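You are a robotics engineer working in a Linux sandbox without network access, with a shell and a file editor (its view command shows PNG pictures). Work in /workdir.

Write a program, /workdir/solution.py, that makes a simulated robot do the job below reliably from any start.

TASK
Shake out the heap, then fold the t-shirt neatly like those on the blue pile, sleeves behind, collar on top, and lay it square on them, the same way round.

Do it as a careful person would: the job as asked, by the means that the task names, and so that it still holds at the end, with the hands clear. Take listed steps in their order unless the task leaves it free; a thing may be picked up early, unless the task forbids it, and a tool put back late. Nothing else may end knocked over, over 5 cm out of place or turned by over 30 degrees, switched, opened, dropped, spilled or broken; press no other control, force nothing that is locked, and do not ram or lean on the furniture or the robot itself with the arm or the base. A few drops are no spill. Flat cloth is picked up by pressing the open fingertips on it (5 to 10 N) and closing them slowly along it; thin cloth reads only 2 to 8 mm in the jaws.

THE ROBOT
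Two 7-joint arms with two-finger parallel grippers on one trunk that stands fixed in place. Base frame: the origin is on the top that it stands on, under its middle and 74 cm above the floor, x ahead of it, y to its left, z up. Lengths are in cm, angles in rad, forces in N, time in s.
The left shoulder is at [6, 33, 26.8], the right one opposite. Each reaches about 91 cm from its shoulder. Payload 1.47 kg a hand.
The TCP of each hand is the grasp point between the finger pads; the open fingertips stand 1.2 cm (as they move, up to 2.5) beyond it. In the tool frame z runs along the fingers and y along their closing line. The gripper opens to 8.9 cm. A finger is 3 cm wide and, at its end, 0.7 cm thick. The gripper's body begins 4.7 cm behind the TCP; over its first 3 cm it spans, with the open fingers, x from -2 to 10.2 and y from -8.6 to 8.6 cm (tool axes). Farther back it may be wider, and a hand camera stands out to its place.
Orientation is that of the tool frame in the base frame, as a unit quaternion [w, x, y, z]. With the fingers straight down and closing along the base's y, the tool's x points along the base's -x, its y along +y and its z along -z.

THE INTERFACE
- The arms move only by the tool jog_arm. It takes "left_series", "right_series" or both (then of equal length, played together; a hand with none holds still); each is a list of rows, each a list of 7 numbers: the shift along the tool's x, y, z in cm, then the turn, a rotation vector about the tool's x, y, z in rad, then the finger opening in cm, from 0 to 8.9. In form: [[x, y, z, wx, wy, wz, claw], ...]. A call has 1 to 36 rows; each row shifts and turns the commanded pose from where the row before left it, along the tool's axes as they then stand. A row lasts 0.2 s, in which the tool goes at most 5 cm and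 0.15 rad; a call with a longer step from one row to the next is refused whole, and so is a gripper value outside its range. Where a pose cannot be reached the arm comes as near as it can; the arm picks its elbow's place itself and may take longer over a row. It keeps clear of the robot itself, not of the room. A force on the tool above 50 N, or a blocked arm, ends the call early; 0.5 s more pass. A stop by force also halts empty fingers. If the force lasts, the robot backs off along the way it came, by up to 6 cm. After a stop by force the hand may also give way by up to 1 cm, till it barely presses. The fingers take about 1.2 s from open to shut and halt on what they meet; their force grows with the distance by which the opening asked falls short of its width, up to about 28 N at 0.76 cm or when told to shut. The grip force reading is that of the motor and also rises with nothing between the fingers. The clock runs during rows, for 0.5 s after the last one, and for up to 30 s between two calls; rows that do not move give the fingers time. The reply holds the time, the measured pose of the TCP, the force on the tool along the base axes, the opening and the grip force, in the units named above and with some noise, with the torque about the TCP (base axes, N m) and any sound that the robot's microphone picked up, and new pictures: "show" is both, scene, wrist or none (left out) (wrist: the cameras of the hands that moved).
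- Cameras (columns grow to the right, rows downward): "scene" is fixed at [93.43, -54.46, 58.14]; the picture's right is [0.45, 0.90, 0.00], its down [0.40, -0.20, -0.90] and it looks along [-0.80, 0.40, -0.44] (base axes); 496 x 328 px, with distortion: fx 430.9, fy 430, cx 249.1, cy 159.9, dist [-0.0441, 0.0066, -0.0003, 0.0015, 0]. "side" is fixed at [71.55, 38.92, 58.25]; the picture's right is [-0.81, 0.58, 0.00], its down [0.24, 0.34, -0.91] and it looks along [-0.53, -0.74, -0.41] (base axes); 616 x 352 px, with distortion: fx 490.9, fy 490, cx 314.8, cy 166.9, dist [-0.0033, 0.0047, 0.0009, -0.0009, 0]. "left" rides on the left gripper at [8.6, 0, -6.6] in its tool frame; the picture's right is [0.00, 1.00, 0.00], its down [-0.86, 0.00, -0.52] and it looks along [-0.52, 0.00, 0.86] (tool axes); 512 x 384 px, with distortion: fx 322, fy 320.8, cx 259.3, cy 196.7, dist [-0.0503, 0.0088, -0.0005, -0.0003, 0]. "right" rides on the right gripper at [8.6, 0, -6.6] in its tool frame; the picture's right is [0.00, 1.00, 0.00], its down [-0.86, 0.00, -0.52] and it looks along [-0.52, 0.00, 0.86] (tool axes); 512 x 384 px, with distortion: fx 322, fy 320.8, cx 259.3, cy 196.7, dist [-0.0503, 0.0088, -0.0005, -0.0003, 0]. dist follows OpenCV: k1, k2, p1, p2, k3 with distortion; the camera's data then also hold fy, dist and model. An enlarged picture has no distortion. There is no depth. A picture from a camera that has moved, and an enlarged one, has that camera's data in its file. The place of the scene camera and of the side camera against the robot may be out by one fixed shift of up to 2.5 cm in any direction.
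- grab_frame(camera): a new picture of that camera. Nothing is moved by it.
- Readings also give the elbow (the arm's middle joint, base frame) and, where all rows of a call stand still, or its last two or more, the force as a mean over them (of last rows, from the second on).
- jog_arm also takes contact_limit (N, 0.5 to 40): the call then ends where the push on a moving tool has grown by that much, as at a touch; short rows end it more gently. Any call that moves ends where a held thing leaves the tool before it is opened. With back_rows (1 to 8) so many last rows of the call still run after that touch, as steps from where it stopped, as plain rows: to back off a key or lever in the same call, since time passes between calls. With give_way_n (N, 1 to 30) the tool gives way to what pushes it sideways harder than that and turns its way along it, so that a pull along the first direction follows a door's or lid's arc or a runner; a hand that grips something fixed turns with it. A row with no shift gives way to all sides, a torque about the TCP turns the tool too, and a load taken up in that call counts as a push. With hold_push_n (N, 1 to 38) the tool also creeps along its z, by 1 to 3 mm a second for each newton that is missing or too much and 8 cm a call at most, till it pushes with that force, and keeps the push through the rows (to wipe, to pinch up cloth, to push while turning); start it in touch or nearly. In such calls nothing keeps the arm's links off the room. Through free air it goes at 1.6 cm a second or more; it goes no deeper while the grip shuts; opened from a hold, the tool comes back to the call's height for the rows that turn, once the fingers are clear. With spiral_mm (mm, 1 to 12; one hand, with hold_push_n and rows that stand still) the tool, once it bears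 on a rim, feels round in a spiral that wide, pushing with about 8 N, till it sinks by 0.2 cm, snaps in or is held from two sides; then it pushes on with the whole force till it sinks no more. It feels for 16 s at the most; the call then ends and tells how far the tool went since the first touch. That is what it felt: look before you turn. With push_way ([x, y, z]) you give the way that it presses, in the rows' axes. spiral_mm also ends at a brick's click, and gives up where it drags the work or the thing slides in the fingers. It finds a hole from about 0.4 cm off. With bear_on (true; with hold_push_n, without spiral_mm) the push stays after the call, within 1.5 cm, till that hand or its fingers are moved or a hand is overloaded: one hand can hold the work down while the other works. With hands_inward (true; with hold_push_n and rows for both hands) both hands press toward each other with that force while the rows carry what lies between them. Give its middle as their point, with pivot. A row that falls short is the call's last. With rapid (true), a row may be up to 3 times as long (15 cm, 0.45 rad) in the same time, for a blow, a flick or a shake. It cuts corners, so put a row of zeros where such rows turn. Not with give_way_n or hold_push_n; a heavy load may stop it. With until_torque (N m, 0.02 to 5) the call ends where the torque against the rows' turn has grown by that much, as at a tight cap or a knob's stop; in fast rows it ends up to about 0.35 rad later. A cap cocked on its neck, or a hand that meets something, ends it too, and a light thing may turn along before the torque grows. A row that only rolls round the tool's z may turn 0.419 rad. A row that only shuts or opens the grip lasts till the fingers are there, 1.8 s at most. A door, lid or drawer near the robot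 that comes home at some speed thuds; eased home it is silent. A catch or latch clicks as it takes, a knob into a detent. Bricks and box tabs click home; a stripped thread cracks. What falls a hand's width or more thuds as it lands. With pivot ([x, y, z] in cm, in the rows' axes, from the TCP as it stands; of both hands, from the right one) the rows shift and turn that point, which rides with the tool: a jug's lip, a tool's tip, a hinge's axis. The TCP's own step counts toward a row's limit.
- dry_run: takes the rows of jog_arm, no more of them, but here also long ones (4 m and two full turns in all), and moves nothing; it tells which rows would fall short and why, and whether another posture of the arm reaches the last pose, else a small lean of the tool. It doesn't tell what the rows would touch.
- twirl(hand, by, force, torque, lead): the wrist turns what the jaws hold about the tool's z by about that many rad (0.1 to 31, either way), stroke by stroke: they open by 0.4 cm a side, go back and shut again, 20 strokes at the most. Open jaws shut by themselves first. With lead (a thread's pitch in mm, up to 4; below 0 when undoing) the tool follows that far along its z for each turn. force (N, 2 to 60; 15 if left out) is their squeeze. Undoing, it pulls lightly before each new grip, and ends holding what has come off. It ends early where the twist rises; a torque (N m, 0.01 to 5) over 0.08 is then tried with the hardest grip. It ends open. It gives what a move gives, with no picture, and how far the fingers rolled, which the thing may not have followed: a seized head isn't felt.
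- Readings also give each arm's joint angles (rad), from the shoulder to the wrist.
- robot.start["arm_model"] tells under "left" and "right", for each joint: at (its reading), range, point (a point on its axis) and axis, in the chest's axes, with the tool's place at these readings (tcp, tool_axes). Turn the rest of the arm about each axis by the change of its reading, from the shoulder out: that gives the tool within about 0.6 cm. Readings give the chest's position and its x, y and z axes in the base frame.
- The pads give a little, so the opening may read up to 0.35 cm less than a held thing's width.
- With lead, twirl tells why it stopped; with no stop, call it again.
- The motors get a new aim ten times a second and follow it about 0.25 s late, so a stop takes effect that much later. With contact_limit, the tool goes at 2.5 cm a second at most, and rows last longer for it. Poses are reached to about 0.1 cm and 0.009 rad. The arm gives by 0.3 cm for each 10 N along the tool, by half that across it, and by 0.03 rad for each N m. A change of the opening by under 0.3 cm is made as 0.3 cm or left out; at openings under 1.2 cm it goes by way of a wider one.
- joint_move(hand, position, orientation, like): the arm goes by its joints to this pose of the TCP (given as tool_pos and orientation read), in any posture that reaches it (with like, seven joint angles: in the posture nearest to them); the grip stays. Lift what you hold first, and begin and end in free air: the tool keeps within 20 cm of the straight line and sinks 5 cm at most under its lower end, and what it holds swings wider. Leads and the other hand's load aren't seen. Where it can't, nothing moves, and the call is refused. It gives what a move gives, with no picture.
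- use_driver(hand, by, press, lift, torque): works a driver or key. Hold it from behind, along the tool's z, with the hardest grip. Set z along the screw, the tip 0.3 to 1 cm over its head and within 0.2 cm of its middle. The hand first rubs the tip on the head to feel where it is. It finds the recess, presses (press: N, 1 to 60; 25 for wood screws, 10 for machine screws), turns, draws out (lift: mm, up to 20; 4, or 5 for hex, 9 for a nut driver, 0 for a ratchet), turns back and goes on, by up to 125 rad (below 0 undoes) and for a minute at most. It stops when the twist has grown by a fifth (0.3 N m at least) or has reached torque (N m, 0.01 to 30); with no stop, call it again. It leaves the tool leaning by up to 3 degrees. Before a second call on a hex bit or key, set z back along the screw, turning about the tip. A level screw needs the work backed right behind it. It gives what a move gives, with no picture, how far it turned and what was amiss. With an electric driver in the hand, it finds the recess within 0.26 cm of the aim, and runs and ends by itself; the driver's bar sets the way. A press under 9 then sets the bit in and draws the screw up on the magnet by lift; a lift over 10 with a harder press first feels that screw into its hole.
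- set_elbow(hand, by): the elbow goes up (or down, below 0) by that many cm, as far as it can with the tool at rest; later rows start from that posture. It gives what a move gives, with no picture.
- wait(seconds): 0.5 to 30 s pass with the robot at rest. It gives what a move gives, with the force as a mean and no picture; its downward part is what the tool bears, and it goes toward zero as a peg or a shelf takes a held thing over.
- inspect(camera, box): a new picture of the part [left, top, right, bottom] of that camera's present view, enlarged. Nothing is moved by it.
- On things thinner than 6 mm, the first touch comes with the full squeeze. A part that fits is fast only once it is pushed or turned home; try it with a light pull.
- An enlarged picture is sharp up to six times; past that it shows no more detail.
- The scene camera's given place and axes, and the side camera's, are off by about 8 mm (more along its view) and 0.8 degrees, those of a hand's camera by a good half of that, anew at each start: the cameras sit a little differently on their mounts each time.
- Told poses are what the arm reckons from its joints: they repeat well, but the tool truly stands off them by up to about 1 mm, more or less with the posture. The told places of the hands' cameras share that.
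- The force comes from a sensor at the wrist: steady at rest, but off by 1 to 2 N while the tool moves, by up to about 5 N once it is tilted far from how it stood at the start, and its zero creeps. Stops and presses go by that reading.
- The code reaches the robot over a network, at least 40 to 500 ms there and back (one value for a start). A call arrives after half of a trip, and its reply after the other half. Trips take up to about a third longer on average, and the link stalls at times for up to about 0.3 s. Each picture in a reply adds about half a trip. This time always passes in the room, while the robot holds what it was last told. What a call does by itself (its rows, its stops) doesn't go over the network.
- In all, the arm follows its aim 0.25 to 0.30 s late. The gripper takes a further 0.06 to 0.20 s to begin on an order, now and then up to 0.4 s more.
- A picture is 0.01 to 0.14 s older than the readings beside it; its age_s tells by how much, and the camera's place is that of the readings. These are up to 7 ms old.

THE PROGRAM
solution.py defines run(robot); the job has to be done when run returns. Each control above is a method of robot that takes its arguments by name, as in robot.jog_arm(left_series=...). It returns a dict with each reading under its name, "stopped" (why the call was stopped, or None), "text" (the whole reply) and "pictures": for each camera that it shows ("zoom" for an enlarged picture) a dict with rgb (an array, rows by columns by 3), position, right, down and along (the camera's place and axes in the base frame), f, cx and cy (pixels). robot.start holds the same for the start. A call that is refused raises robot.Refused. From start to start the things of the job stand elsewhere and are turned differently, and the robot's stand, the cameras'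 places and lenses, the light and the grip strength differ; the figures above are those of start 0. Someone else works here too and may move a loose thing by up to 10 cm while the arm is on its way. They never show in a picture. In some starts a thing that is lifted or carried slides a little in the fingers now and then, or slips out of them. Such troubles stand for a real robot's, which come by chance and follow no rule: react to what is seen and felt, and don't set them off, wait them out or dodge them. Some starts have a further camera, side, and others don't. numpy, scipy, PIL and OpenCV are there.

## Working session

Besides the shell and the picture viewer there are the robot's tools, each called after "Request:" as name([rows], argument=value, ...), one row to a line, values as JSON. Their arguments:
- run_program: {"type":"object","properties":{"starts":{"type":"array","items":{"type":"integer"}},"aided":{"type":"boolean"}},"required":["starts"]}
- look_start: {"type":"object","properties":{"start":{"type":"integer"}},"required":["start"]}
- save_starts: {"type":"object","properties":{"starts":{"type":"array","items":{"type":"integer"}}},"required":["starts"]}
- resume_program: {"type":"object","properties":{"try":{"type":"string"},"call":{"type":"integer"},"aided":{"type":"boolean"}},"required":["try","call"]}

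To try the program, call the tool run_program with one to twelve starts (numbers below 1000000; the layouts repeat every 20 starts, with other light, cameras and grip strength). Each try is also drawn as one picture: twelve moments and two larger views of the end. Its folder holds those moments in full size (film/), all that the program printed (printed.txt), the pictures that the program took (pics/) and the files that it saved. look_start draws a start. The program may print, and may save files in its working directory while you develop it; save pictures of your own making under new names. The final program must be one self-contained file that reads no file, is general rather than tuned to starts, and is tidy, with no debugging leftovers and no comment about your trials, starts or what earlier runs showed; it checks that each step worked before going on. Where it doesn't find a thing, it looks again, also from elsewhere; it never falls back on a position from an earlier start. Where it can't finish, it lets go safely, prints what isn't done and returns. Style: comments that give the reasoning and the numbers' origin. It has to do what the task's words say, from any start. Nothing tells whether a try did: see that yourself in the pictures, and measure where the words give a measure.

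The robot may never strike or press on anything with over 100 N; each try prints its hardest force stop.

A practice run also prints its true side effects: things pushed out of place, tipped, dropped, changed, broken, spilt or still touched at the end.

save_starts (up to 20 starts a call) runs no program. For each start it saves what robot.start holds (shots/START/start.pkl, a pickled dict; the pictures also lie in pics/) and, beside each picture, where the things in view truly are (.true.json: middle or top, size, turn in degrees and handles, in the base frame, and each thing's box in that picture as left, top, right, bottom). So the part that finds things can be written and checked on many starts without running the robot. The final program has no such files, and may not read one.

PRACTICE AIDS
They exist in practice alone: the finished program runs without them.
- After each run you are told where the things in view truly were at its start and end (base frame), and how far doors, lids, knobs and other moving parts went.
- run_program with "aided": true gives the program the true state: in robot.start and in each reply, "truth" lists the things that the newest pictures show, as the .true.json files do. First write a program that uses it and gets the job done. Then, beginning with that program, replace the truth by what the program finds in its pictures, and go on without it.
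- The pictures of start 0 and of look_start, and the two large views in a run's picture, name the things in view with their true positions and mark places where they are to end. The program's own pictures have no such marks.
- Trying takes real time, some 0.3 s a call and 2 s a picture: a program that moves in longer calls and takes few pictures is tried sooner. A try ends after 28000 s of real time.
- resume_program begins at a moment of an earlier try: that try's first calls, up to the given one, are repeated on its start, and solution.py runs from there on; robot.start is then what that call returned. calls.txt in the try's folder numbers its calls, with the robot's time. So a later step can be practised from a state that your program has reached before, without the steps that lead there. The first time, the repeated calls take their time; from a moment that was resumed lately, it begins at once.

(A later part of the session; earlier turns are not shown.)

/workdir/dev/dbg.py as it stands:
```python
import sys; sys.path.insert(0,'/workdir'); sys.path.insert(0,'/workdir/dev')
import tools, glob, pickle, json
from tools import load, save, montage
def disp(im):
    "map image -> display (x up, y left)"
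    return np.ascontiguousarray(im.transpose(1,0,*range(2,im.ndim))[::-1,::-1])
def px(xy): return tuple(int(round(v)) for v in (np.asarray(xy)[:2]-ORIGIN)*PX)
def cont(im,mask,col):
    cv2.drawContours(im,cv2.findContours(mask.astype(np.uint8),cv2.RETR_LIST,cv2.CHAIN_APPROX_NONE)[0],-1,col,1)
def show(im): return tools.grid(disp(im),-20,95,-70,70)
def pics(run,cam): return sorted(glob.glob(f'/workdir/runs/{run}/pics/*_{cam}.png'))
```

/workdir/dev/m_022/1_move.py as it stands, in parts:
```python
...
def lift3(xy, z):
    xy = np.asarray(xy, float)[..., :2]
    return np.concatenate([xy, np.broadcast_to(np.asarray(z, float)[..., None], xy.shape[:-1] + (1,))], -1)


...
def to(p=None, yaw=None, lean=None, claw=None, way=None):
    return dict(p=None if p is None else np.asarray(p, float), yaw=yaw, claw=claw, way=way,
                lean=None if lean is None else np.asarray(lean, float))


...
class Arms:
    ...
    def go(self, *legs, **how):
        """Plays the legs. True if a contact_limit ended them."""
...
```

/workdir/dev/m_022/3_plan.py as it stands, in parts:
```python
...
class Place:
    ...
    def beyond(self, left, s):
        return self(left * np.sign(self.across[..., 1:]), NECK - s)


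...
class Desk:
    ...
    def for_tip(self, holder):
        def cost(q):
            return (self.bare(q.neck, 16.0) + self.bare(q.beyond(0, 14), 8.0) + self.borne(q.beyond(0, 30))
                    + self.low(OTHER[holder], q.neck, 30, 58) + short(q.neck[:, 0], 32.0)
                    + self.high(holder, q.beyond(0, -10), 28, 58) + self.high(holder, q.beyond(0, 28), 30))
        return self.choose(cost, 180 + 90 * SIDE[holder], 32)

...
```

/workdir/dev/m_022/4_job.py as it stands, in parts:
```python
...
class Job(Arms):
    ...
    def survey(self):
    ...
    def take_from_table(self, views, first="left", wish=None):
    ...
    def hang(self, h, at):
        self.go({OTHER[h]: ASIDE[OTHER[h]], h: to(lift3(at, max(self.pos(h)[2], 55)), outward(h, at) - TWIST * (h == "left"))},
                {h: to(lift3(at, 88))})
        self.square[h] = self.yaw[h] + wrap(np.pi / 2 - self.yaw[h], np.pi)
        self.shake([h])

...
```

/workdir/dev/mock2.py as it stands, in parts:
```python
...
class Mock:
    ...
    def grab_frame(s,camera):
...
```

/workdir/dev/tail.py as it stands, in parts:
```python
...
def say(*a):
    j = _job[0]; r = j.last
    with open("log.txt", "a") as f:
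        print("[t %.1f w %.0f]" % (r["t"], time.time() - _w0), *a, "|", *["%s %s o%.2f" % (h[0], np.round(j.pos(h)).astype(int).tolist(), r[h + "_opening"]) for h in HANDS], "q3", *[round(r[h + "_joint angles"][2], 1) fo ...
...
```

```bash
cd /workdir/dev; cat m/4_job.py
```

```text
PINCH = 4.5
LOOKOUT = {"right": eye_at([44, -30, 66], 0.0), "left": eye_at([44, 12, 62], 1.2)}
ASIDE = {"right": eye_at([40, -52, 52], 0.3), "left": to([52, 22, 36], 0.0, claw=OPEN)}


class Job(Arms):
    def __init__(self, robot):
        super().__init__(robot)
        self.desk = None
        self.square = {}
        self.wish = None

    def look(self, h, at, height, yaw=None, z=0.3, **other):
        if yaw is None:
            yaw = outward(h, at) if h == "right" else max(outward(h, at), 1.3 - 0.09 * max(0.0, distance(h, at) - 48))
        ahead = max(0.0, 36.0 - distance(h, at)) * (h == "right")
        self.go({h: eye_at(lift3(at + ahead * heading(yaw), height), yaw, np.arctan2(ahead, height)), **other})
        self.untwist(h)
        return TopView(self.snap(h), z)

    def overview(self):
        for h, aim in LOOKOUT.items():
            self.swing(h, aim)
        if min(self.claw.values()) < 8.5:
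            self.go({h: to(claw=OPEN) for h in HANDS})
        return [TopView(self.snap(h), 1.5) for h in HANDS]

    def survey(self):
        views = self.overview()
        table = table_top(views)
        found = []
        for mask in blobs((views[0].blue | views[1].blue) & grown(table, 8.0), 600):
            middle = GRID[mask].mean(0)
            long_way = np.linalg.eigh(np.cov(GRID[mask].T))[1][:, 1]
            for up in (long_way, -long_way):
                found.append(fit(mask, np.zeros_like(mask), PILE, Place(middle + 16 * up, angle(up)), 5.0, 0.5))
        if not found:
            raise Trouble("the pile is not in view")
        pile = min(found, key=lambda f: f[1])[0]
        self.view_yaw = outward("left", pile(0, 48)) + 1.4
        view = self.look("left", pile(0, 48), 52, self.view_yaw)
        self.go({"left": to(lift3(pile(0, 48), 12), claw=PINCH)})
        if not self.go({"left": to(lift3(pile(0, 48), 2)), "v": 0.5}, contact_limit=2.5):
            raise Trouble("the pile was not felt")
        top = self.pos("left")[2] - tip_reach(PINCH)
        self.go({"left": to(self.pos("left") + 9 * UP)})
        view = TopView(view.pic, top)
        pile, miss = min((fit(view.blue, ~view.seen, PILE, guess, 4.0, 0.15) for guess in
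                          (pile, Place(pile(0, 32), pile.collar + np.pi))), key=lambda f: f[1])
        say("pile", np.round(pile(0, 49), 1), round(np.degrees(pile.collar) - 90, 1), round(top, 2), round(miss, 2))
        self.desk = Desk(table, pile, top)
        return views

    def shirt_in(self, view):
        parts = blobs(opened(view.blue & ~self.desk.pile_in(view), 0.3), 15)
        return np.any(parts, 0) if parts else np.zeros_like(view.blue)

    def pinch(self, spots, thick=0.4):
        """spots: hand -> (place, yaw). True if each of these hands then holds cloth."""
        reach = tip_reach(PINCH) + thick
        above = self.desk.top + reach + 1.0
        self.go({h: to(lift3(p, above + 9), yaw, claw=PINCH) for h, (p, yaw) in spots.items()},
                {**{h: to(lift3(p, above)) for h, (p, _) in spots.items()}, "v": 3})
        self.go({**{h: to(lift3(p, self.desk.floor(p) + reach + 0.2)) for h, (p, _) in spots.items()}, "v": 0.5}, contact_limit=6)
        self.go(*[{h: to(claw=o) for h in spots} for o in (3.6, 2.8, 2.0, 1.3, 0.0)], hold_push_n=6)
        if all(map(self.holds, spots)):
            return True
        self.release(list(spots))
        return False

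    def level_spot(self, cloth, wish):
        good = GRID[(depth_in(cloth) > 1.2) & (self.desk.level > 3.5)]
        far = np.linalg.norm(good - wish, axis=1)
        if not len(good) or far.min() > 8:
            raise Trouble("no level place to pinch the cloth")
        return good[np.argmin(far)]

    def find_corner(self, h, near, out, within):
        for height in (46, 56):
            view = self.look(h, near, height, z=0.7)
            cloth = self.shirt_in(view)
            points = GRID[cloth & (np.linalg.norm(GRID - near, axis=-1) < within)]
            if len(points) < 100:
                continue
            tip = points[np.argmax(points @ out)]
            if np.linalg.norm(tip - near) < within - 1 and sample(depth_in(view.seen), tip) > 1.5:
                return tip, cloth
        return None, None

    def take_corner(self, h, near, out, within):
        for inset in (2.2, 3.2):
            tip, cloth = self.find_corner(h, near, out, within)
            if tip is None:
                return False
            way = tip_way(cloth, tip)
            spot = self.level_spot(cloth, tip - inset * way)
            if distance(OTHER[h], spot) < 24 or np.linalg.norm(spot - self.pos(OTHER[h])[:2]) < 16:
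                return False
            turn = np.clip(wrap(SIDE[h] * np.pi / 2 - angle(way)), -1.8, 1.8)
            self.square[h] = easy_yaw(h, spot, angle(way) + turn / 2) + turn / 2
            say("corner", h, np.round(near, 1), np.round(tip, 1), np.round(spot, 1))
            if self.pinch({h: (spot, self.square[h] - turn)}):
                return True
        raise Trouble("the fingers did not catch the cloth")

    def take_edge(self, q, least, bow):
        for _ in range(2):
            view = self.look("right", q.beyond(0, 4), 50, wrap(q.collar, np.pi), left=dict(ASIDE["left"], yaw=-np.pi / 2))
            self.untwist("left")
            rim = near_edge(self.shirt_in(view), q)
            found = Place((rim[0] + rim[-1]) / 2, angle(rim[0] - rim[-1]) + np.pi / 2)
            length, bent = np.linalg.norm(rim[0] - rim[-1]), np.abs((rim - found.neck) @ found.up).max()
            say("edge", np.round(q.neck, 1), round(np.degrees(q.collar)), np.round(found.neck, 1), round(np.degrees(found.collar)) % 360, "%.1f %.1f" % (length, bent))
            if not least < length < 53 or bent > bow:
                raise Trouble("the edge does not lie straight and as long as the t-shirt is wide")
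            if self.pinch({h: self.edge_spot(h, rim[::s]) for h, s in SIDE.items()}):
                self.square = {h: -s * np.pi / 2 for h, s in SIDE.items()}
                return found
        raise Trouble("the fingers did not catch the cloth")

    def edge_spot(self, h, rim):
        for i in range(int(2.5 * PX), int(12 * PX)):
            along = angle(rim[i + int(5 * PX)] - rim[i - int(1.5 * PX)])
            spot = rim[i] + 2.2 * heading(along + SIDE[h] * np.pi / 2)
            if sample(self.desk.free, spot) > 3.0 and distance(h, spot) > 19:
                return spot, along
        raise Trouble("no level place to pinch the edge")

    def take_from_table(self, views, first="left", wish=None):
        cloth = blobs(np.any([self.shirt_in(v) for v in views], 0) & grown(self.desk.table, 4.0), 60)
        if not cloth:
            raise Trouble("the t-shirt is not in view")
        middle = GRID[cloth[0]].mean(0)
        h, tip = self.best_tip(cloth[0], (first, OTHER[first]), wish)
        self.go({OTHER[h]: ASIDE[OTHER[h]]})
        view = self.look(h, 0.6 * tip + 0.4 * middle, 52, z=1.2)
        cloth = blobs(self.shirt_in(view) & grown(self.desk.table, 4.0), 60)
        if not cloth:
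            raise Trouble("the t-shirt is not in view")
        _, tip = self.best_tip(cloth[0], [h], wish, view)
        way = tip_way(cloth[0], tip)
        spot = self.level_spot(cloth[0], tip - 2.0 * way)
        say("heap tip", h, np.round(tip, 1), np.round(spot, 1))
        if not self.pinch({h: (spot, outward(h, spot) + np.clip(wrap(angle(way) - outward(h, spot)), -2.4, 2.4))}):
            raise Trouble("the fingers did not catch the cloth")
        self.go({h: to(lift3((spot + GRID[cloth[0]].mean(0)) / 2, 25))})

    def best_tip(self, cloth, hands, wish, view=None):
        found = tips(cloth)
        for tip in found if wish is None else sorted(found[:8], key=lambda tip: np.linalg.norm(tip - wish)):
            spot = tip - 2.0 * tip_way(cloth, tip)
            if sample(self.desk.level, spot) > 1.5 and (view is None or sample(depth_in(view.seen), tip) > 1.5):
                for h in hands:
                    if self.desk.low(h, spot, 22, 72) < 4 and distance(OTHER[h], spot) > 24:
                        return h, tip
        raise Trouble("no part of the t-shirt lies where it can be pinched")

    def hang(self, h, at):
        self.go({OTHER[h]: ASIDE[OTHER[h]], h: to(lift3(at, max(self.pos(h)[2], 55)), outward(h, at) - TWIST * (h == "left"))},
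                {h: to(lift3(at, 88))})
        self.square[h] = self.yaw[h] + wrap(np.pi / 2 - self.yaw[h], np.pi)
        self.shake([h])

    def pair(self, q, hands, s, z):
        return {h: to(lift3(q.beyond(u, s), z), self.square[h] + wrap(q.collar - np.pi), way=q.up) for h, u in hands.items()}

    def hold_out(self):
        self.go({h: to(lift3(self.pos(h), 20)) for h in HANDS if self.pos(h)[2] < 20},
                self.pair(self.desk.for_holding(), {h: 18 * s for h, s in SIDE.items()}, 0, 68))
        span = self.stretch(86)
        say("span %.1f" % span)
        self.shake(HANDS)
        return span

    def take_lowest(self, h):
        q = self.desk.for_tip(h)
        self.hang(h, q.beyond(0, -10))
        for depth in (81, 62, 45):
            if depth < 81:
                self.glide({h: to(lift3(q.beyond(0, -10), depth + 7))})
            self.go({h: to(), "n": 3}, *[{h: to(lift3(q.beyond(0, s), depth - down)), "v": v}
                                         for s, down, v in ((-4, 2, 2.5), (7, 6, 2.5), (29, 28, 3.5))])
            if self.take_corner(OTHER[h], q.neck, q.up, 19):
                return
        raise Trouble("the lowest corner is not in view")

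    def lay_out(self, q, hands, ends, most, least, dropping):
        steep = (most - least) / 3.5
        last = self.pair(q, ends, LAID - 2, max(least - 23, 18))
        last.update({h: self.pair(q, ends, LAID, 11)[h] for h in dropping})
        self.glide(self.pair(q, hands, -steep, most + 4))
        self.go({**self.pair(q, hands, -steep, most + 1), "v": 3}, {**self.pair(q, hands, 0, least + 1), "v": 3},
                {**self.pair(q, hands, 16, least - 14), "v": 3.5}, {**last, "v": 3.5})
        self.release(dropping)

    def take_sleeve(self, span):
        hands = {"left": 0.62 * span, "right": 1 - 0.38 * span}
        ends = {"left": hands["left"], "right": 0}
        q = self.desk.for_corner(hands, ends)
        self.lay_out(q, hands, ends, 52, 37, ["right"])
        if not self.take_corner("right", q.beyond(-3, 2), unit(q.beyond(-0.3, -1) - q.neck), 24):
            raise Trouble("no corner came to lie apart")

    def take_hem(self, span):
        if span < 58:
            raise Trouble("the second sleeve was not caught")
        hands, ends = ({h: s * u for h, s in SIDE.items()} for u in ((span - 1) / 2, 17))
        q = self.desk.for_hem(hands, ends)
        self.lay_out(q, hands, ends, 57, 55, HANDS)
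        self.wish = q.beyond(ends["left"], LAID)
        return self.take_edge(q, 38, 8)

    def offsets(self, q):
        return {h: (self.pos(h)[:2] - q.neck) @ (q.beyond(1, 0) - q.neck) for h in HANDS}

    def take_fold_line(self, hem):
        hands = self.offsets(hem)
        more = self.hold_out() - (hands["left"] - hands["right"]) - 1.0
        hands = {h: u + SIDE[h] * more / 2 for h, u in hands.items()}
        q, length = self.desk.for_fold_line(), NECK - IN_GRIP
        end = {h: dict(aim, p=lift3(aim["p"], self.desk.floor(aim["p"], 10.0) + 4.5))
               for h, aim in self.pair(q, hands, length, 0).items()}
        self.glide(self.pair(q, hands, 13, 70))
        self.go({**self.pair(q, hands, 16, 42), "v": 3}, {**self.pair(q, hands, 48, self.desk.top + 6), "v": 3}, {**end, "v": 2})
        spots = {}
        for h, s in SIDE.items():
            grip = self.pos(h) + tip_reach(0.0) * self.rot(h)[:, 2]
            back = np.sqrt((FOLD - IN_GRIP) ** 2 - (grip[2] - self.desk.floor(q.beyond(s * 19, NECK - FOLD))) ** 2)
            line = [q.beyond(s * u, (q.neck - grip[:2]) @ q.up - back) for u in np.arange(20.5, 14, -0.5)]
            line = [p for p in line if sample(self.desk.level, p) > 3.0]
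            if not line:
                raise Trouble("no level place to pinch the fold line")
            spots[h] = (line[0], wrap(q.collar, np.pi) - s * np.pi / 2)
        self.release(HANDS)
        self.wish = q.beyond(25, 14)
        say("fold line", np.round(q.neck, 1), round(np.degrees(q.collar)), [np.round(p, 1) for p, _ in spots.values()])
        DEBUG(self, q)
        if not (self.pinch(spots) or self.pinch(spots)):
            raise Trouble("the fingers did not catch the cloth")
        return q

    def unsure(self, view):
        return self.desk.pile_in(view) | ~view.seen | grown(~view.seen, 1.0) | (self.desk.inside < 1.5)

    def near_hand(self):
        return "right" if self.desk.pile.up[1] < 0.35 else "left"

    def cross_fold(self, lying):
        q = self.desk.for_cross_fold(self.near_hand())
        hands = self.offsets(lying)
        self.go({**self.pair(lying, hands, NECK - FOLD, 16), "v": 3}, self.pair(lying, hands, 22, 54))
        more = self.stretch(self.span() + 4, 1.5) - (hands["left"] - hands["right"]) - 0.6
        self.shake(HANDS)
        hands = {h: u + SIDE[h] * more / 2 for h, u in hands.items()}
        end = {h: dict(aim, p=lift3(aim["p"], self.desk.floor(aim["p"], 4.0) + 3.4))
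               for h, aim in self.pair(q, hands, NECK - FOLD, 0).items()}
        self.glide(self.pair(q, hands, -3, 41))
        self.go({**self.pair(q, hands, -3, 36), "v": 2},
                {**self.pair(q, hands, 2, 31), "v": 2}, {**self.pair(q, hands, 28, self.desk.top + 4), "v": 3})
        self.go({**end, "v": 0.5}, contact_limit=6)
        self.release(HANDS)
        return q

    def check_pile(self, q):
        desk = self.desk
        view = self.look("left", desk.pile(0, 48), 52, self.view_yaw, desk.top, right=ASIDE["right"])
        shirt = grown(hull(q.of([(u, v) for u in (-37, 37) for v in (FOLD - 4, 68)])), 1.0)
        pile, miss = fit(view.blue, shirt | grown(~view.seen, 1.0), PILE, desk.pile, 11.0)
        say("pile again", np.round(pile(0, 49), 1), round(np.degrees(pile.collar) - 90, 1), round(miss, 2))
        if np.linalg.norm(pile.of(PILE) - desk.pile.of(PILE), axis=1).max() > 2.0:
            self.desk = Desk(desk.table, pile, desk.top)

    def take_side(self, q):
        near = self.near_hand()
        self.check_pile(q)
        for _ in range(2):
            view = self.look("left", q(-4, 48), 52, self.view_yaw, 0.5)
            cloth = self.shirt_in(view)
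            crease, half = straight_edge(cloth, Place(q(0, FOLD), q.collar - np.pi), 10.0)
            guess = Place(q.neck, crease.collar + np.pi) if half > 10 else q
            q, miss = fit(cloth, self.unsure(view), top_edge(FOLDED_TOP, 14.0), guess, 5.0, 0.05)
            fold = NECK - (crease.neck - q(-HALF, NECK)) @ crease.up
            say("crossed", np.round(q.neck, 1), round(np.degrees(q.collar), 1), round(np.degrees(crease.collar) + 180, 1), round(miss, 2), "fold %.1f" % fold, neckline(view, q))
            if miss > 1.0 or abs(fold - FOLD) > 4:
                raise Trouble("the cross fold is not neat")
            grips = {near: 56.5, OTHER[near]: fold + 2.2}
            if self.pinch({h: (q(-HALF, v), easy_yaw(h, q(-HALF, v), q.collar - np.pi, 2 * np.pi)) for h, v in grips.items()}, 0.8):
                return q, grips
        raise Trouble("the fingers did not catch the cloth")

    def lay_on_pile(self, lying, grips):
        near, pile, top = self.near_hand(), self.desk.pile, self.desk.top

        def ridge(q, u, z, lean=(0.0, 0.0), v=4.5):
            aims = {h: to(lift3(q(u, grips[h] + (q is pile) * (33.0 - grips[OTHER[near]]) / 2 + (0.3 if h == near else -0.3)), z), wrap(q.collar - np.pi),
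                          lean[i] * q.across, way=q.across) for i, h in enumerate(HANDS)}
            return {**aims, "v": v}
        under = near == "right"
        self.go(ridge(lying, -12, 12, v=2.5), ridge(lying, 0, 35, v=3.5), ridge(lying, 0, 57),
                ridge(pile, -7.5, top + 53, (0, 0.6 * under), 3.5), {"n": 6})
        self.go(ridge(pile, -7.5, top + 49, (0, 0.6 * under), 2), ridge(pile, 15.5, top + 29, (0.2, 1.2), 3),
                {"n": 2}, ridge(pile, -7, top + 7, (0.7, 0.7), 3), ridge(pile, -14.2, top + 2.8, (0.7, 0.7), 2))
        back = {h: self.pos(h) - 5 * self.rot(h)[:, 2] for h in HANDS}
        lean = {h: yaw_and_lean(self.rot(h))[1] for h in HANDS}
        self.go({h: to(claw=2.5) for h in HANDS}, {**{h: to(back[h], lean=lean[h]) for h in HANDS}, "v": 1.5},
                {h: to(back[h] + 14 * UP, lean=lean[h]) for h in HANDS})

    def check(self):
        self.go({"right": to([34, -30, 38], 0.0), "left": to(self.pos("left") + 12 * UP)}, {"right": ASIDE["right"]})
        view = self.look("left", self.desk.pile(0, 48), 52, self.view_yaw, self.desk.top + 1)
        say("final", neckline(view, self.desk.pile))
        return True

    def settle(self):
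        held = [h for h in HANDS if self.holds(h)]
        try:
            self.release([h for h in HANDS if h not in held[:1]])
            for h in HANDS:
                self.untwist(h)
        except Trouble as trouble:
            say("While letting go:", trouble)

    def work(self):
        views = self.survey()
        for attempt in range(TRIES):
            try:
                if not any(map(self.holds, HANDS)):
                    self.take_from_table(views if attempt == 0 else self.overview(), wish=self.wish)
                if self.holds("right"):
                    self.take_lowest("right")
                    self.release(["right"])
                self.take_lowest("left")
                self.take_sleeve(self.hold_out())
                hem = self.take_hem(self.hold_out())
                self.lay_on_pile(*self.take_side(self.cross_fold(self.take_fold_line(hem))))
                if self.check():
                    return
            except Trouble as trouble:
                say("Starting again:", trouble)
                self.settle()


TRIES = 4
DEBUG = lambda *a: None
TWIST = 1.5


def run(robot):
    Job(robot).work()
```

```bash
cd /workdir; T=1 P=1 ./lg 022 8 2>&1 | cut -c1-260 | head -60; ls runs | tail -30
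```

```text
== 8
9 T l [[46.3,-13.2,0.4],[35.5,-14.3,0.2],[46.8,-1.1,1.2],[42.7,-19.6,0.1]] [26.4,-7.6,0.4] 0.12 14.4 | l [43,8,52] o8.89 r [40,-30,56] o8.89 q3 -0.7 0.0 
9 T r [[46.3,-13.2,0.4],[35.5,-14.3,0.2],[46.8,-1.1,1.2],[42.7,-19.6,0.1]] [26.4,-7.6,0.4] 0.12 14.4 | l [43,8,52] o8.89 r [40,-30,56] o8.89 q3 -0.7 0.0 
12 T l [[46.3,-13.2,0.4],[35.5,-14.3,0.2],[46.8,-1.1,1.2],[42.7,-19.6,0.1]] [26.4,-7.6,0.4] 0.12 14.4 | l [33,25,42] o8.89 r [40,-30,56] o8.89 q3 -0.5 0.0 
20 pile [34.5 28. ] 89.8 3.89 0.33 | l [35,29,15] o4.51 r [40,-30,56] o8.89 q3 -1.1 0.0 
26 untwist left | l [40,-7,42] o8.89 r [36,-53,42] o8.89 q3 -1.1 -0.7 
28 T l [[46.3,-13.2,0.4],[35.5,-14.3,0.2],[46.8,-1.1,1.2],[42.7,-19.6,0.1]] [26.4,-7.6,0.4] 0.12 14.4 | l [40,-7,42] o8.89 r [36,-53,42] o8.89 q3 -0.2 -0.7 
28 heap tip left [46.5 0. ] [45. -1.2] | l [40,-7,42] o8.89 r [36,-53,42] o8.89 q3 -0.2 -0.7 
61 T r [[35.4,1.8,0.2],[39.3,9.8,6.4],[31.3,20.6,51.6],[29.7,4.8,0.1]] [37.4,27.0,20.1] 0.13 52.3 | l [33,21,53] o0.35 r [30,-11,36] o8.89 q3 -0.3 0.2 
61 corner right [33. -8.] [31.8 1.8] [32.5 3.8] | l [33,21,53] o0.35 r [30,-11,36] o8.89 q3 -0.3 0.2 
85 span 63.6 | l [31,13,68] o0.35 r [32,-51,68] o0.56 q3 -0.2 -0.4 
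92 glided | l [28,21,56] o0.35 r [20,-41,56] o0.53 q3 -0.2 -0.2 
103 T r [[56.3,-25.8,0.2],[50.2,-24.0,1.1],[57.0,15.0,16.2],[56.0,-27.3,2.6]] [45.5,-4.9,2.0] 0.22 17.3 | l [57,16,18] o0.32 r [33,-20,37] o8.86 q3 -0.3 -0.0 
103 corner right [28.6 -22.2] [38.8 -25.5] [40.8 -24.5] | l [57,16,18] o0.32 r [33,-20,37] o8.86 q3 -0.3 -0.0 
129 span 57.0 | l [31,10,68] o0.32 r [31,-47,68] o0.35 q3 -0.2 -0.4 
132 Starting again: the second sleeve was not caught | l [31,10,68] o0.32 r [31,-47,68] o0.35 q3 -0.2 -0.4 []
152 T r [[36.6,-4.6,0.2],[30.1,17.3,4.1],[31.1,20.6,51.7],[39.2,8.0,0.3]] [27.3,16.3,15.1] 0.13 52.2 | l [33,21,53] o0.28 r [30,-11,36] o8.89 q3 -0.7 0.1 
152 corner right [33. -8.] [35.8 -4.8] [35.2 -2.5] | l [33,21,53] o0.28 r [30,-11,36] o8.89 q3 -0.7 0.1 
180 span 76.7 | l [31,19,68] o0.24 r [30,-57,68] o0.38 q3 -0.3 -0.6 
187 glided | l [29,29,56] o0.24 r [19,-46,56] o0.38 q3 -0.8 -0.4 
201 T r [[60.7,-22.8,-1.8],[35.5,-15.7,0.6],[58.2,23.0,16.1],[27.1,-25.8,1.2]] [36.9,10.2,0.2] 0.38 17.2 | l [58,24,18] o0.24 r [33,-20,37] o8.89 q3 -1.0 -0.2 
201 corner right [28.6 -22.2] [26.5 -25. ] [28.5 -24. ] | l [58,24,18] o0.24 r [33,-20,37] o8.89 q3 -1.0 -0.2 
224 span 65.8 | l [31,14,68] o0.24 r [31,-52,68] o0.35 q3 -0.5 -0.4 
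231 glided | l [25,18,61] o0.24 r [30,-46,61] o0.32 q3 -0.4 -0.6 
243 T r [[31.3,-35.6,0.2],[27.9,9.6,0.2],[55.9,5.4,0.8],[59.9,-27.1,-3.1]] [46.6,-11.6,2.0] 0.38 8.4 | l [52,22,36] o8.89 r [31,-14,40] o8.89 q3 -1.3 -0.2 
243 untwist left | l [52,22,36] o8.89 r [31,-14,40] o8.89 q3 -1.3 -0.2 
246 edge [28. -14.] 184 [29.4 -12.8] 182 45.5 1.4 | l [52,22,36] o8.89 r [31,-14,40] o8.89 q3 -0.4 -0.2 
271 span 45.1 | l [31,4,68] o0.38 r [31,-42,68] o0.35 q3 0.0 -0.3 
278 glided | l [27,11,70] o0.38 r [27,-33,70] o0.35 q3 0.4 -0.1 
290 fold line [14. -11.] 180 [array([48.7, 9.5]),array([48.3,-31.5])] | l [74,11,17] o3.95 r [75,-33,17] o3.95 q3 -0.1 -1.8 
290 T r [[51.0,-15.9,-73.2],[55.4,5.9,-55.9],[69.1,12.8,-37.9],[66.0,-43.5,-56.0]] [70.1,-19.0,-34.5] 0.24 -27.6 | l [74,11,17] o3.95 r [75,-33,17] o3.95 q3 -0.1 -1.8 
314 Starting again: the fingers did not catch the cloth | l [49,10,14] o3.99 r [48,-32,14] o3.99 q3 -0.1 -1.4 []
316 untwist right | l [49,10,26] o3.99 r [48,-32,26] o3.99 q3 -0.0 -1.2 
327 T l [[51.1,-16.0,-73.1],[54.4,4.2,-70.4],[78.7,12.8,-73.5],[69.0,-42.2,-72.4]] [85.0,-17.0,-73.8] 0.44 -67.1 | l [43,8,52] o8.89 r [40,-30,56] o8.89 q3 -0.6 0.0 
327 T r [[51.1,-16.0,-73.1],[54.4,4.2,-70.4],[78.7,12.8,-73.5],[69.0,-42.2,-72.4]] [85.0,-17.0,-73.8] 0.44 -67.1 | l [43,8,52] o8.89 r [40,-30,56] o8.89 q3 -0.6 0.0 
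327 Starting again: no part of the t-shirt lies where it can be pinched | l [43,8,52] o8.89 r [40,-30,56] o8.89 q3 -0.6 0.0 []
337 CRASH cap | l [43,8,52] o3.99 r [40,-30,56] o3.95 q3 -0.7 0.0 
016_start12
016_start2
016_start9
017_start2
017_start9
018_start0
018_start12
018_start19
018_start2
018_start5
018_start9
019_start5
020_start0
020_start12
020_start19
020_start2
020_start5
020_start9
021_start0
021_start12
021_start19
021_start2
021_start5
021_start9
022_start0
022_start12
022_start15
022_start2
022_start8
022_start9
```

```bash
cd /workdir; cat lg; cat tl.py; cat dev/sn.py; cat dev/p3.py
```

```text
#!/bin/bash
# lg RUN STARTS... : compact log (T=1 keeps truth lines)
r=$1; shift
for s in "$@"; do echo == $s; sed -E 's/^\[t ([0-9]+)\.[0-9] w [0-9]+\] /\1 /; s/, /,/g; s/\[ +/[/g; s/ +/ /g' /workdir/runs/${r}_start$s/log.txt | ( [ -n "$T" ] && cat || grep -v '^[0-9]* T ' ) | ( [ -n "$P" ] && cat || sed -E '/Starting|CRASH/!s/ \|.*//' ) | cut -c1-${W:-200} | ( [ -n "$T$P" ] && cat || ( tr '\n' ';' ; echo ) ); done
import sys,re,ast,numpy as np
# which corner is nearest to each hand at each snap
for s in sys.argv[2:]:
    print('==',s); out=[]
    for l in open(f'runs/{sys.argv[1]}_start{s}/log.txt'):
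        m=re.match(r'\[t ([\d.]+) w \d+\] (.*) \| l (\[.*?\]) o(\S+) r (\[.*?\]) o(\S+)',l)
        if not m: continue
        t=float(m[1]); b=m[2]; H={'l':(np.array(ast.literal_eval(m[3])),float(m[4])),'r':(np.array(ast.literal_eval(m[5])),float(m[6]))}
        if b.startswith('T '):
            mm=re.match(r'T (\w) (\[\[.*?\]\]) (\[.*?\]) (\S+) (\S+)',b); C=np.array(ast.literal_eval(mm[2])+[ast.literal_eval(mm[3])]); N=['H0','H1','S0','S1','N']; lastC=C
            held=[f"{h}={N[np.argmin(np.linalg.norm(C-p,axis=1))]}/{np.linalg.norm(C-p,axis=1).min():.0f}" for h,(p,o) in H.items() if o<1.5]
            if held: out.append(f"{t:.0f}[{' '.join(held)}]")
        elif b.startswith('corner'):
            v=[float(x) for x in re.findall(r'-?\d+\.?\d*',b)]; d=np.linalg.norm(lastC[:,:2]-v[2:4],axis=1)+0.5*np.abs(lastC[:,2]-1); i=np.argmin(d)
            out.append(f"{b[7]}->{N[i]}/{d[i]:.0f}")
        elif b.startswith('span'): out.append(b[5:]+';')
        elif b.startswith('Start'): out.append('FAIL('+b[16:40]+')\n')
        elif b.startswith('- take') or b.startswith('- spread'): out.append(b[2:].strip().upper())
    print(' '.join(out))
exec(open('/workdir/dev/main.py').read()); exec(open('/workdir/dev/dbg.py').read())
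import re,ast
def snaps(run,s):
    F=sorted(pics(f'{run}_start{s}','left')+pics(f'{run}_start{s}','right'))[2:]; out=[]
    for l in open(f'/workdir/runs/{run}_start{s}/log.txt'):
        m=re.match(r'\[t ([\d.]+) w \d+\] T (\w) (\[\[.*?\]\]) (\[.*?\]) .*\| l (\[.*?\]) o(\S+) r (\[.*?\]) o(\S+)',l)
        if m: out.append((float(m[1]),m[2],np.array(ast.literal_eval(m[3])+[ast.literal_eval(m[4])])))
    res=[];k=0
    for t,h,C in out:
        while k<len(F) and not F[k].split('_')[-1].startswith(h): k+=1
        res.append((t,F[k],C)); k+=1
    return res
def marked(f,C):
    p=load(f); im=p['rgb'].copy()
    for n,c in zip(['H0','H1','S0','S1','N'],C):
        uv=project(p,c).astype(int); cv2.circle(im,tuple(map(int,uv)),4,(255,0,0),-1); cv2.putText(im,n,(int(uv[0])+5,int(uv[1])),0,.6,(255,255,0),2)
    return im
if __name__=='__main__':
    cols,w,run=int(sys.argv[1]),int(sys.argv[2]),sys.argv[3]; ims=[];labs=[]
    for a in sys.argv[4:]:
        s,ts=a.split(':'); S=snaps(run,s)
        for t in ts.split(','):
            lo,hi=(map(float,t.split('-')) if '-' in t else (float(t)-1.1,float(t)+1.1))
            for tt,f,C in S:
                if lo<=tt<=hi: ims.append(marked(f,C)); labs.append(f'{s} t{tt:.0f}')
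    save('/workdir/v/o.jpg',montage(ims,cols,(w,w*3//4),labs))
import sys
exec(open('/workdir/dev/p1.py').read().split("if __name__")[0])
ims=[];S=list(map(int,sys.argv[1:]))
for sid in S:
    d,V=desk_of(sid); im=base_img(d); f=lambda q:(np.round(q.neck).astype(int).tolist(),round(np.degrees(q.collar)))
    span=70; hands = {"left": 0.7 * span, "right": 1 - 0.3 * span}; ends = {"left": hands["left"] - 4, "right": -4}
    t=d.for_tip('left'); c=d.for_corner(hands,ends); fl=d.for_fold_line(); cf=d.for_cross_fold("right" if d.pile.up[1]<0.35 else "left")
    print(sid,'tip',f(t),'sleeve',f(c),np.round(c.beyond(hands['left'],-3)),'foldline',f(fl),[np.round(sample(d.level,fl.beyond(s*19,34.2)),1) for s in (1,-1)],'cross',f(cf))
    poly(im,[t.beyond(0,-10),t.beyond(0,29)],(0,160,0)); poly(im,[c.neck,c.beyond(ends['left'],25),c.beyond(-4,27)],(255,0,255))
    poly(im,[fl.beyond(22,13),fl.beyond(-22,13),fl.beyond(-22,60.5),fl.beyond(22,60.5)],(255,255,0)); poly(im,cf.of([(u,max(v,FOLD)) for u,v in SH]),(255,0,0))
    for s in (1,-1): cv2.circle(im,px(fl.beyond(s*19,34.2)),6,(255,255,0),-1)
    for v in (56,32): cv2.circle(im,px(cf(-HALF,v)),6,(255,0,0),-1)
    ims.append(show(im))
save('../v/o.jpg',montage(ims,4,(420,345),S))
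```

```bash
cd /workdir/dev; cat > exp23.py <<'EOF'

PROFILES = {0: [(-4, 79, 2.5), (7, 75, 2.5), (29, 53, 3.5)],
            1: [(-8, 80, 2.5), (14, 74, 2.5), (30, 60, 3.0)],
            2: [(-10, 79, 2.5), (18, 73, 3.0), (36, 58, 3.0)],
            3: [(-10, 68, 3.0), (24, 68, 3.0), (33, 58, 3.0)]}
def truth(self, q, tag):
    r = self.robot.grab_frame(camera="scene")
    for t in r.get("truth", []):
        if t["name"] == "blue t-shirt":
            C = np.array(t["own_corners"], float)
            lay = lambda c: [round(float((q.neck - c[:2]) @ q.up)), round(float((c[:2] - q.neck) @ q.across)), round(float(c[2]))]
            say("E", tag, "H0", lay(C[0]), "S1", lay(C[3]), "H1", lay(C[1]), "S0", lay(C[2]))
def run(robot):
    global TWIST
    _job[0] = j = Job(robot)
    try:
        views = j.survey()
        j.take_from_table(views)
        rng = np.random.default_rng(int(abs(j.desk.pile.neck[0]) * 1000))
        q = j.desk.for_tip("left")
        say("q", np.round(q.neck), round(np.degrees(q.collar)))
        for TWIST in rng.permutation([0.0, 1.5]):
            for i, k in enumerate(rng.permutation(4)):
                j.hang("left", q.beyond(0, -10))
                j.go({"left": to(), "n": 3})
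                if i == 0: truth(j, q, "hang tw%.1f" % TWIST)
                j.go(*[{"left": to(lift3(q.beyond(0, s), z)), "v": v} for s, z, v in PROFILES[k]])
                truth(j, q, "P%d tw%.1f" % (k, TWIST))
    except Exception:
        say("CRASH", traceback.format_exc()[-500:])
EOF
./mk tail.py exp23.py
```

```text
(no output)
```

Request:
run_program(starts=[2,9,12,0,15,8], aided=true)

```text
start 2: the program ran to its end; ended at 165 s after 59 calls; force stops 0; side effects: cook tee is still touched; picture: runs/023_start2/film.png
truly, at the start (base frame, cm): blue t-shirt middle [47.7, -9.5, 4.4], its own corners (two of the hem, then the upper outer ends) [[57.1, -8.4, 0.5], [46.7, -11.5, 0.2], [55.4, 3.5, 1.2], [54.7, -15.4, 0.1]], the middle of its top edge [36.5, -6.6, 0.4], 12% lying open; folded blue t-shirt middle [35.0, 27.3, 2.9], turned 88.0 degrees; folded blue t-shirt middle [33.3, 27.2, 0.9], turned 86.0 degrees
truly, at the end (base frame, cm): blue t-shirt middle [32.1, 17.0, 18.6], its own corners (two of the hem, then the upper outer ends) [[28.0, -2.4, 0.2], [37.9, 12.8, 7.0], [31.2, 20.3, 56.4], [37.4, 4.2, 0.1]], the middle of its top edge [26.6, 16.7, 21.4], 12% lying open

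start 9: the program ran to its end; ended at 236 s after 68 calls; force stops 0; side effects: cook tee is still touched; picture: runs/023_start9/film.png
truly, at the start (base frame, cm): blue t-shirt middle [34.1, -31.6, 4.4], its own corners (two of the hem, then the upper outer ends) [[42.2, -36.5, 0.5], [32.1, -32.5, 0.2], [48.2, -26.1, 1.2], [36.0, -40.5, 0.1]], the middle of its top edge [27.1, -22.3, 0.4], 12% lying open; folded blue t-shirt middle [55.9, -2.3, 2.9], turned 47.0 degrees; folded blue t-shirt middle [54.3, -1.6, 0.9], turned 45.0 degrees
truly, at the end (base frame, cm): blue t-shirt middle [28.9, 10.9, 16.6], its own corners (two of the hem, then the upper outer ends) [[33.3, -7.1, 0.2], [28.0, 19.4, 0.5], [25.2, 16.8, 54.4], [26.1, 2.3, 0.1]], the middle of its top edge [20.7, 11.9, 19.4], 15% lying open

start 12: the program ran to its end; ended at 169 s after 59 calls; force stops 0; side effects: cook tee is still touched; picture: runs/023_start12/film.png
truly, at the start (base frame, cm): blue t-shirt middle [46.7, -12.5, 4.4], its own corners (two of the hem, then the upper outer ends) [[56.1, -12.7, 0.5], [45.4, -14.3, 0.2], [56.0, -0.6, 1.2], [52.9, -19.2, 0.1]], the middle of its top edge [36.0, -8.2, 0.4], 12% lying open; folded blue t-shirt middle [45.0, 27.0, 2.9], turned 87.0 degrees; folded blue t-shirt middle [43.4, 27.1, 0.9], turned 84.0 degrees
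truly, at the end (base frame, cm): blue t-shirt middle [36.0, 20.5, 17.9], its own corners (two of the hem, then the upper outer ends) [[35.6, 8.8, 0.2], [38.9, 22.1, 4.1], [32.4, 24.9, 54.3], [31.3, 10.0, 0.1]], the middle of its top edge [27.9, 20.8, 19.0], 13% lying open

start 0: the program ran to its end; ended at 275 s after 72 calls; force stops 0; side effects: cook tee is still touched; picture: runs/023_start0/film.png
truly, at the start (base frame, cm): blue t-shirt middle [33.0, -25.4, 4.4], its own corners (two of the hem, then the upper outer ends) [[40.4, -31.2, 0.5], [30.9, -26.1, 0.2], [47.7, -21.5, 1.2], [33.9, -34.5, 0.1]], the middle of its top edge [27.1, -15.4, 0.4], 12% lying open; folded blue t-shirt middle [56.6, 3.1, 2.9], turned 46.0 degrees; folded blue t-shirt middle [55.0, 3.9, 0.9], turned 44.0 degrees
truly, at the end (base frame, cm): blue t-shirt middle [30.7, 18.4, 17.1], its own corners (two of the hem, then the upper outer ends) [[30.1, 0.9, 0.2], [25.5, 18.8, 2.5], [28.0, 23.8, 54.9], [29.7, 5.3, 3.5]], the middle of its top edge [20.7, 23.7, 18.7], 11% lying open

start 15: the program ran to its end; ended at 165 s after 59 calls; force stops 0; side effects: cook tee is still touched; picture: runs/023_start15/film.png
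truly, at the start (base frame, cm): blue t-shirt middle [38.9, -9.9, 4.4], its own corners (two of the hem, then the upper outer ends) [[47.8, -6.6, 0.4], [38.3, -12.0, 0.2], [43.3, 4.6, 1.2], [47.1, -13.9, 0.1]], the middle of its top edge [27.3, -9.6, 0.4], 12% lying open; folded blue t-shirt middle [39.9, 26.9, 2.9], turned 86.0 degrees; folded blue t-shirt middle [38.3, 27.1, 0.9], turned 83.0 degrees
truly, at the end (base frame, cm): blue t-shirt middle [34.2, 19.5, 17.1], its own corners (two of the hem, then the upper outer ends) [[35.6, 2.2, 0.2], [37.1, 17.6, 6.1], [33.1, 25.8, 54.6], [39.6, 0.8, 2.1]], the middle of its top edge [29.5, 16.1, 19.0], 15% lying open

start 8: the program ran to its end; ended at 170 s after 59 calls; force stops 0; side effects: cook tee is still touched; picture: runs/023_start8/film.png
truly, at the start (base frame, cm): blue t-shirt middle [36.8, -12.6, 4.4], its own corners (two of the hem, then the upper outer ends) [[46.3, -13.2, 0.4], [35.5, -14.3, 0.2], [46.8, -1.1, 1.2], [42.7, -19.6, 0.1]], the middle of its top edge [26.4, -7.6, 0.4], 12% lying open; folded blue t-shirt middle [34.7, 27.9, 2.9], turned 90.0 degrees; folded blue t-shirt middle [33.0, 27.5, 0.9], turned 88.0 degrees
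truly, at the end (base frame, cm): blue t-shirt middle [34.5, 17.4, 18.9], its own corners (two of the hem, then the upper outer ends) [[35.3, 1.1, 0.2], [34.3, 11.7, 7.0], [32.4, 21.6, 57.2], [39.5, 6.6, 0.3]], the middle of its top edge [25.4, 23.1, 21.4], 11% lying open
```

```bash
cd /workdir; for s in 2 12 15 8 9 0; do echo == $s; grep -E ' (E|q) |CRASH' runs/023_start$s/log.txt | sed -E 's/^\[t ([0-9]+)\.[0-9] w [0-9]+\] /\1 /; s/, /,/g; s/ \| l (\[[^]]*\]).*/ \1/'; done
```

```text
== 2
36 q [32. -9.] 270 [50,-3,25]
51 E hang tw1.5 H0 [-8,-5,15] S1 [-15,1,24] H1 [-16,-2,37] S0 [-13,-1,88] [32,-19,88]
57 E P3 tw1.5 H0 [14,0,0] S1 [16,2,0] H1 [26,1,6] S0 [33,1,55] [32,24,58]
72 E P2 tw1.5 H0 [14,0,0] S1 [15,-3,0] H1 [24,3,8] S0 [36,1,55] [32,27,58]
88 E P0 tw1.5 H0 [8,1,0] S1 [4,-3,0] H1 [16,-1,6] S0 [29,2,50] [32,20,53]
102 E P1 tw1.5 H0 [11,2,0] S1 [8,-5,1] H1 [20,2,7] S0 [30,1,57] [32,21,60]
113 E hang tw0.0 H0 [-14,4,10] S1 [-16,-9,20] H1 [-18,-7,33] S0 [-13,-1,88] [32,-19,88]
119 E P0 tw0.0 H0 [4,2,0] S1 [8,-6,0] H1 [18,-6,3] S0 [30,1,50] [32,20,53]
134 E P2 tw0.0 H0 [8,2,0] S1 [16,-5,0] H1 [24,-6,6] S0 [36,1,54] [32,27,58]
150 E P3 tw0.0 H0 [6,5,0] S1 [15,-7,0] H1 [24,-6,6] S0 [32,1,54] [32,24,58]
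165 E P1 tw0.0 H0 [7,4,0] S1 [13,-5,0] H1 [22,-6,7] S0 [29,1,56] [32,21,60]
== 12
43 q [33. -8.] 270 [50,-6,25]
54 E hang tw0.0 H0 [-7,-2,12] S1 [-18,2,23] H1 [-14,-7,34] S0 [-12,-1,90] [33,-18,88]
60 E P1 tw0.0 H0 [11,2,0] S1 [13,-1,1] H1 [30,-3,7] S0 [29,-1,57] [33,22,60]
75 E P0 tw0.0 H0 [7,0,0] S1 [15,4,0] H1 [22,-1,7] S0 [28,1,50] [33,21,53]
90 E P3 tw0.0 H0 [16,2,0] S1 [21,3,2] H1 [26,-4,6] S0 [32,0,55] [33,25,58]
106 E P2 tw0.0 H0 [13,1,0] S1 [20,4,3] H1 [31,0,5] S0 [35,0,55] [33,28,58]
117 E hang tw1.5 H0 [-9,-7,13] S1 [-11,-5,24] H1 [-14,-6,36] S0 [-14,0,88] [33,-18,88]
122 E P0 tw1.5 H0 [8,-3,0] S1 [12,-3,1] H1 [23,-8,5] S0 [29,2,50] [33,21,53]
137 E P2 tw1.5 H0 [14,-2,0] S1 [19,-3,2] H1 [30,-8,6] S0 [36,1,54] [33,28,58]
153 E P1 tw1.5 H0 [12,-3,0] S1 [16,-3,1] H1 [27,-7,6] S0 [30,1,56] [33,22,60]
168 E P3 tw1.5 H0 [17,-3,0] S1 [18,2,0] H1 [30,-6,4] S0 [33,1,54] [33,25,58]
== 15
36 q [33. -8.] 270 [40,-3,25]
49 E hang tw0.0 H0 [-8,-1,11] S1 [-17,2,22] H1 [-13,-5,33] S0 [-12,-1,89] [33,-18,88]
55 E P2 tw0.0 H0 [11,2,0] S1 [17,1,2] H1 [28,-2,8] S0 [36,0,56] [33,28,58]
71 E P0 tw0.0 H0 [6,0,0] S1 [8,3,1] H1 [20,-1,5] S0 [29,1,50] [33,21,53]
87 E P3 tw0.0 H0 [12,2,2] S1 [13,2,3] H1 [23,-2,8] S0 [32,0,56] [33,25,58]
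102 E P1 tw0.0 H0 [7,3,0] S1 [15,-2,1] H1 [23,-2,7] S0 [29,0,57] [33,22,60]
112 E hang tw1.5 H0 [-7,-4,13] S1 [-15,0,24] H1 [-16,-3,36] S0 [-13,-1,87] [33,-18,88]
117 E P2 tw1.5 H0 [13,-3,0] S1 [18,0,1] H1 [24,-2,8] S0 [36,1,55] [33,28,58]
133 E P0 tw1.5 H0 [6,-1,0] S1 [6,-3,0] H1 [15,-3,6] S0 [30,1,50] [33,21,53]
148 E P1 tw1.5 H0 [10,-2,0] S1 [10,-5,0] H1 [24,-4,7] S0 [31,0,57] [33,22,60]
164 E P3 tw1.5 H0 [10,-3,0] S1 [9,-7,2] H1 [26,-4,6] S0 [34,0,55] [33,25,58]
== 8
40 q [33. -8.] 270 [40,-6,25]
52 E hang tw0.0 H0 [-8,0,11] S1 [-18,1,22] H1 [-13,-5,33] S0 [-12,-1,89] [33,-18,88]
58 E P3 tw0.0 H0 [12,2,1] S1 [15,6,1] H1 [25,-1,7] S0 [32,0,56] [33,25,58]
74 E P0 tw0.0 H0 [5,0,0] S1 [8,3,1] H1 [20,3,5] S0 [28,1,51] [33,21,53]
89 E P1 tw0.0 H0 [9,1,0] S1 [16,0,1] H1 [22,-1,7] S0 [29,0,58] [33,22,60]
105 E P2 tw0.0 H0 [11,2,0] S1 [18,-1,2] H1 [28,1,6] S0 [35,0,56] [33,28,58]
116 E hang tw1.5 H0 [-7,-4,13] S1 [-14,0,24] H1 [-15,-4,36] S0 [-13,0,88] [33,-18,88]
122 E P2 tw1.5 H0 [14,-1,0] S1 [20,-1,3] H1 [27,-4,6] S0 [36,1,56] [33,28,58]
138 E P3 tw1.5 H0 [14,0,0] S1 [13,0,1] H1 [26,-2,6] S0 [33,1,56] [33,25,58]
154 E P0 tw1.5 H0 [6,-3,0] S1 [10,-1,0] H1 [20,-3,5] S0 [29,2,51] [33,21,53]
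169 E P1 tw1.5 H0 [9,-2,0] S1 [15,-6,0] H1 [20,-1,7] S0 [30,1,57] [33,22,60]
== 9
37 q [ 29. -16.] 274 [39,-27,25]
55 E hang tw0.0 H0 [-12,2,13] S1 [-20,-2,24] H1 [-18,-3,35] S0 [-12,0,91] [30,-26,88]
63 E P1 tw0.0 H0 [11,0,0] S1 [17,4,1] H1 [26,2,6] S0 [28,0,57] [27,14,60]
89 E P3 tw0.0 H0 [11,3,0] S1 [25,8,0] H1 [30,2,4] S0 [32,0,55] [27,17,58]
113 E P0 tw0.0 H0 [7,-2,0] S1 [12,5,0] H1 [29,6,0] S0 [28,1,49] [27,13,53]
137 E P2 tw0.0 H0 [11,0,0] S1 [21,2,0] H1 [31,1,4] S0 [35,0,54] [26,20,58]
153 E hang tw1.5 H0 [-13,-9,15] S1 [-13,-1,26] H1 [-12,1,38] S0 [-14,0,90] [30,-26,88]
160 E P1 tw1.5 H0 [7,-4,0] S1 [15,-2,0] H1 [29,-1,4] S0 [30,1,57] [27,14,60]
187 E P0 tw1.5 H0 [6,-4,0] S1 [10,-1,0] H1 [29,3,0] S0 [29,2,51] [27,13,53]
211 E P2 tw1.5 H0 [6,-5,0] S1 [17,0,0] H1 [39,2,1] S0 [36,2,55] [26,20,58]
235 E P3 tw1.5 H0 [9,-5,0] S1 [18,2,0] H1 [36,-2,0] S0 [33,2,54] [27,17,58]
== 0
38 q [ 31. -13.] 274 [39,-22,25]
59 E hang tw0.0 H0 [-9,0,12] S1 [-21,1,24] H1 [-18,-1,34] S0 [-11,0,90] [32,-23,88]
71 E P3 tw0.0 H0 [13,4,0] S1 [23,9,0] H1 [30,5,4] S0 [31,0,56] [29,20,58]
100 E P0 tw0.0 H0 [8,-2,0] S1 [7,2,2] H1 [18,-1,5] S0 [28,0,50] [29,16,53]
129 E P2 tw0.0 H0 [18,-2,0] S1 [18,0,3] H1 [28,-2,6] S0 [34,0,56] [28,23,58]
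156 E P1 tw0.0 H0 [11,-1,0] S1 [15,-2,3] H1 [24,-3,6] S0 [28,-1,58] [29,17,60]
174 E hang tw1.5 H0 [-8,-7,15] S1 [-18,0,26] H1 [-17,0,38] S0 [-13,1,89] [32,-23,88]
183 E P1 tw1.5 H0 [10,-3,0] S1 [17,3,0] H1 [26,5,6] S0 [29,2,57] [29,17,60]
213 E P3 tw1.5 H0 [14,-2,1] S1 [13,0,2] H1 [24,-2,4] S0 [33,2,55] [29,20,58]
244 E P0 tw1.5 H0 [11,-2,0] S1 [9,0,1] H1 [19,0,4] S0 [30,2,51] [29,16,53]
274 E P2 tw1.5 H0 [14,0,0] S1 [18,0,4] H1 [33,4,2] S0 [37,0,55] [29,23,58]
```

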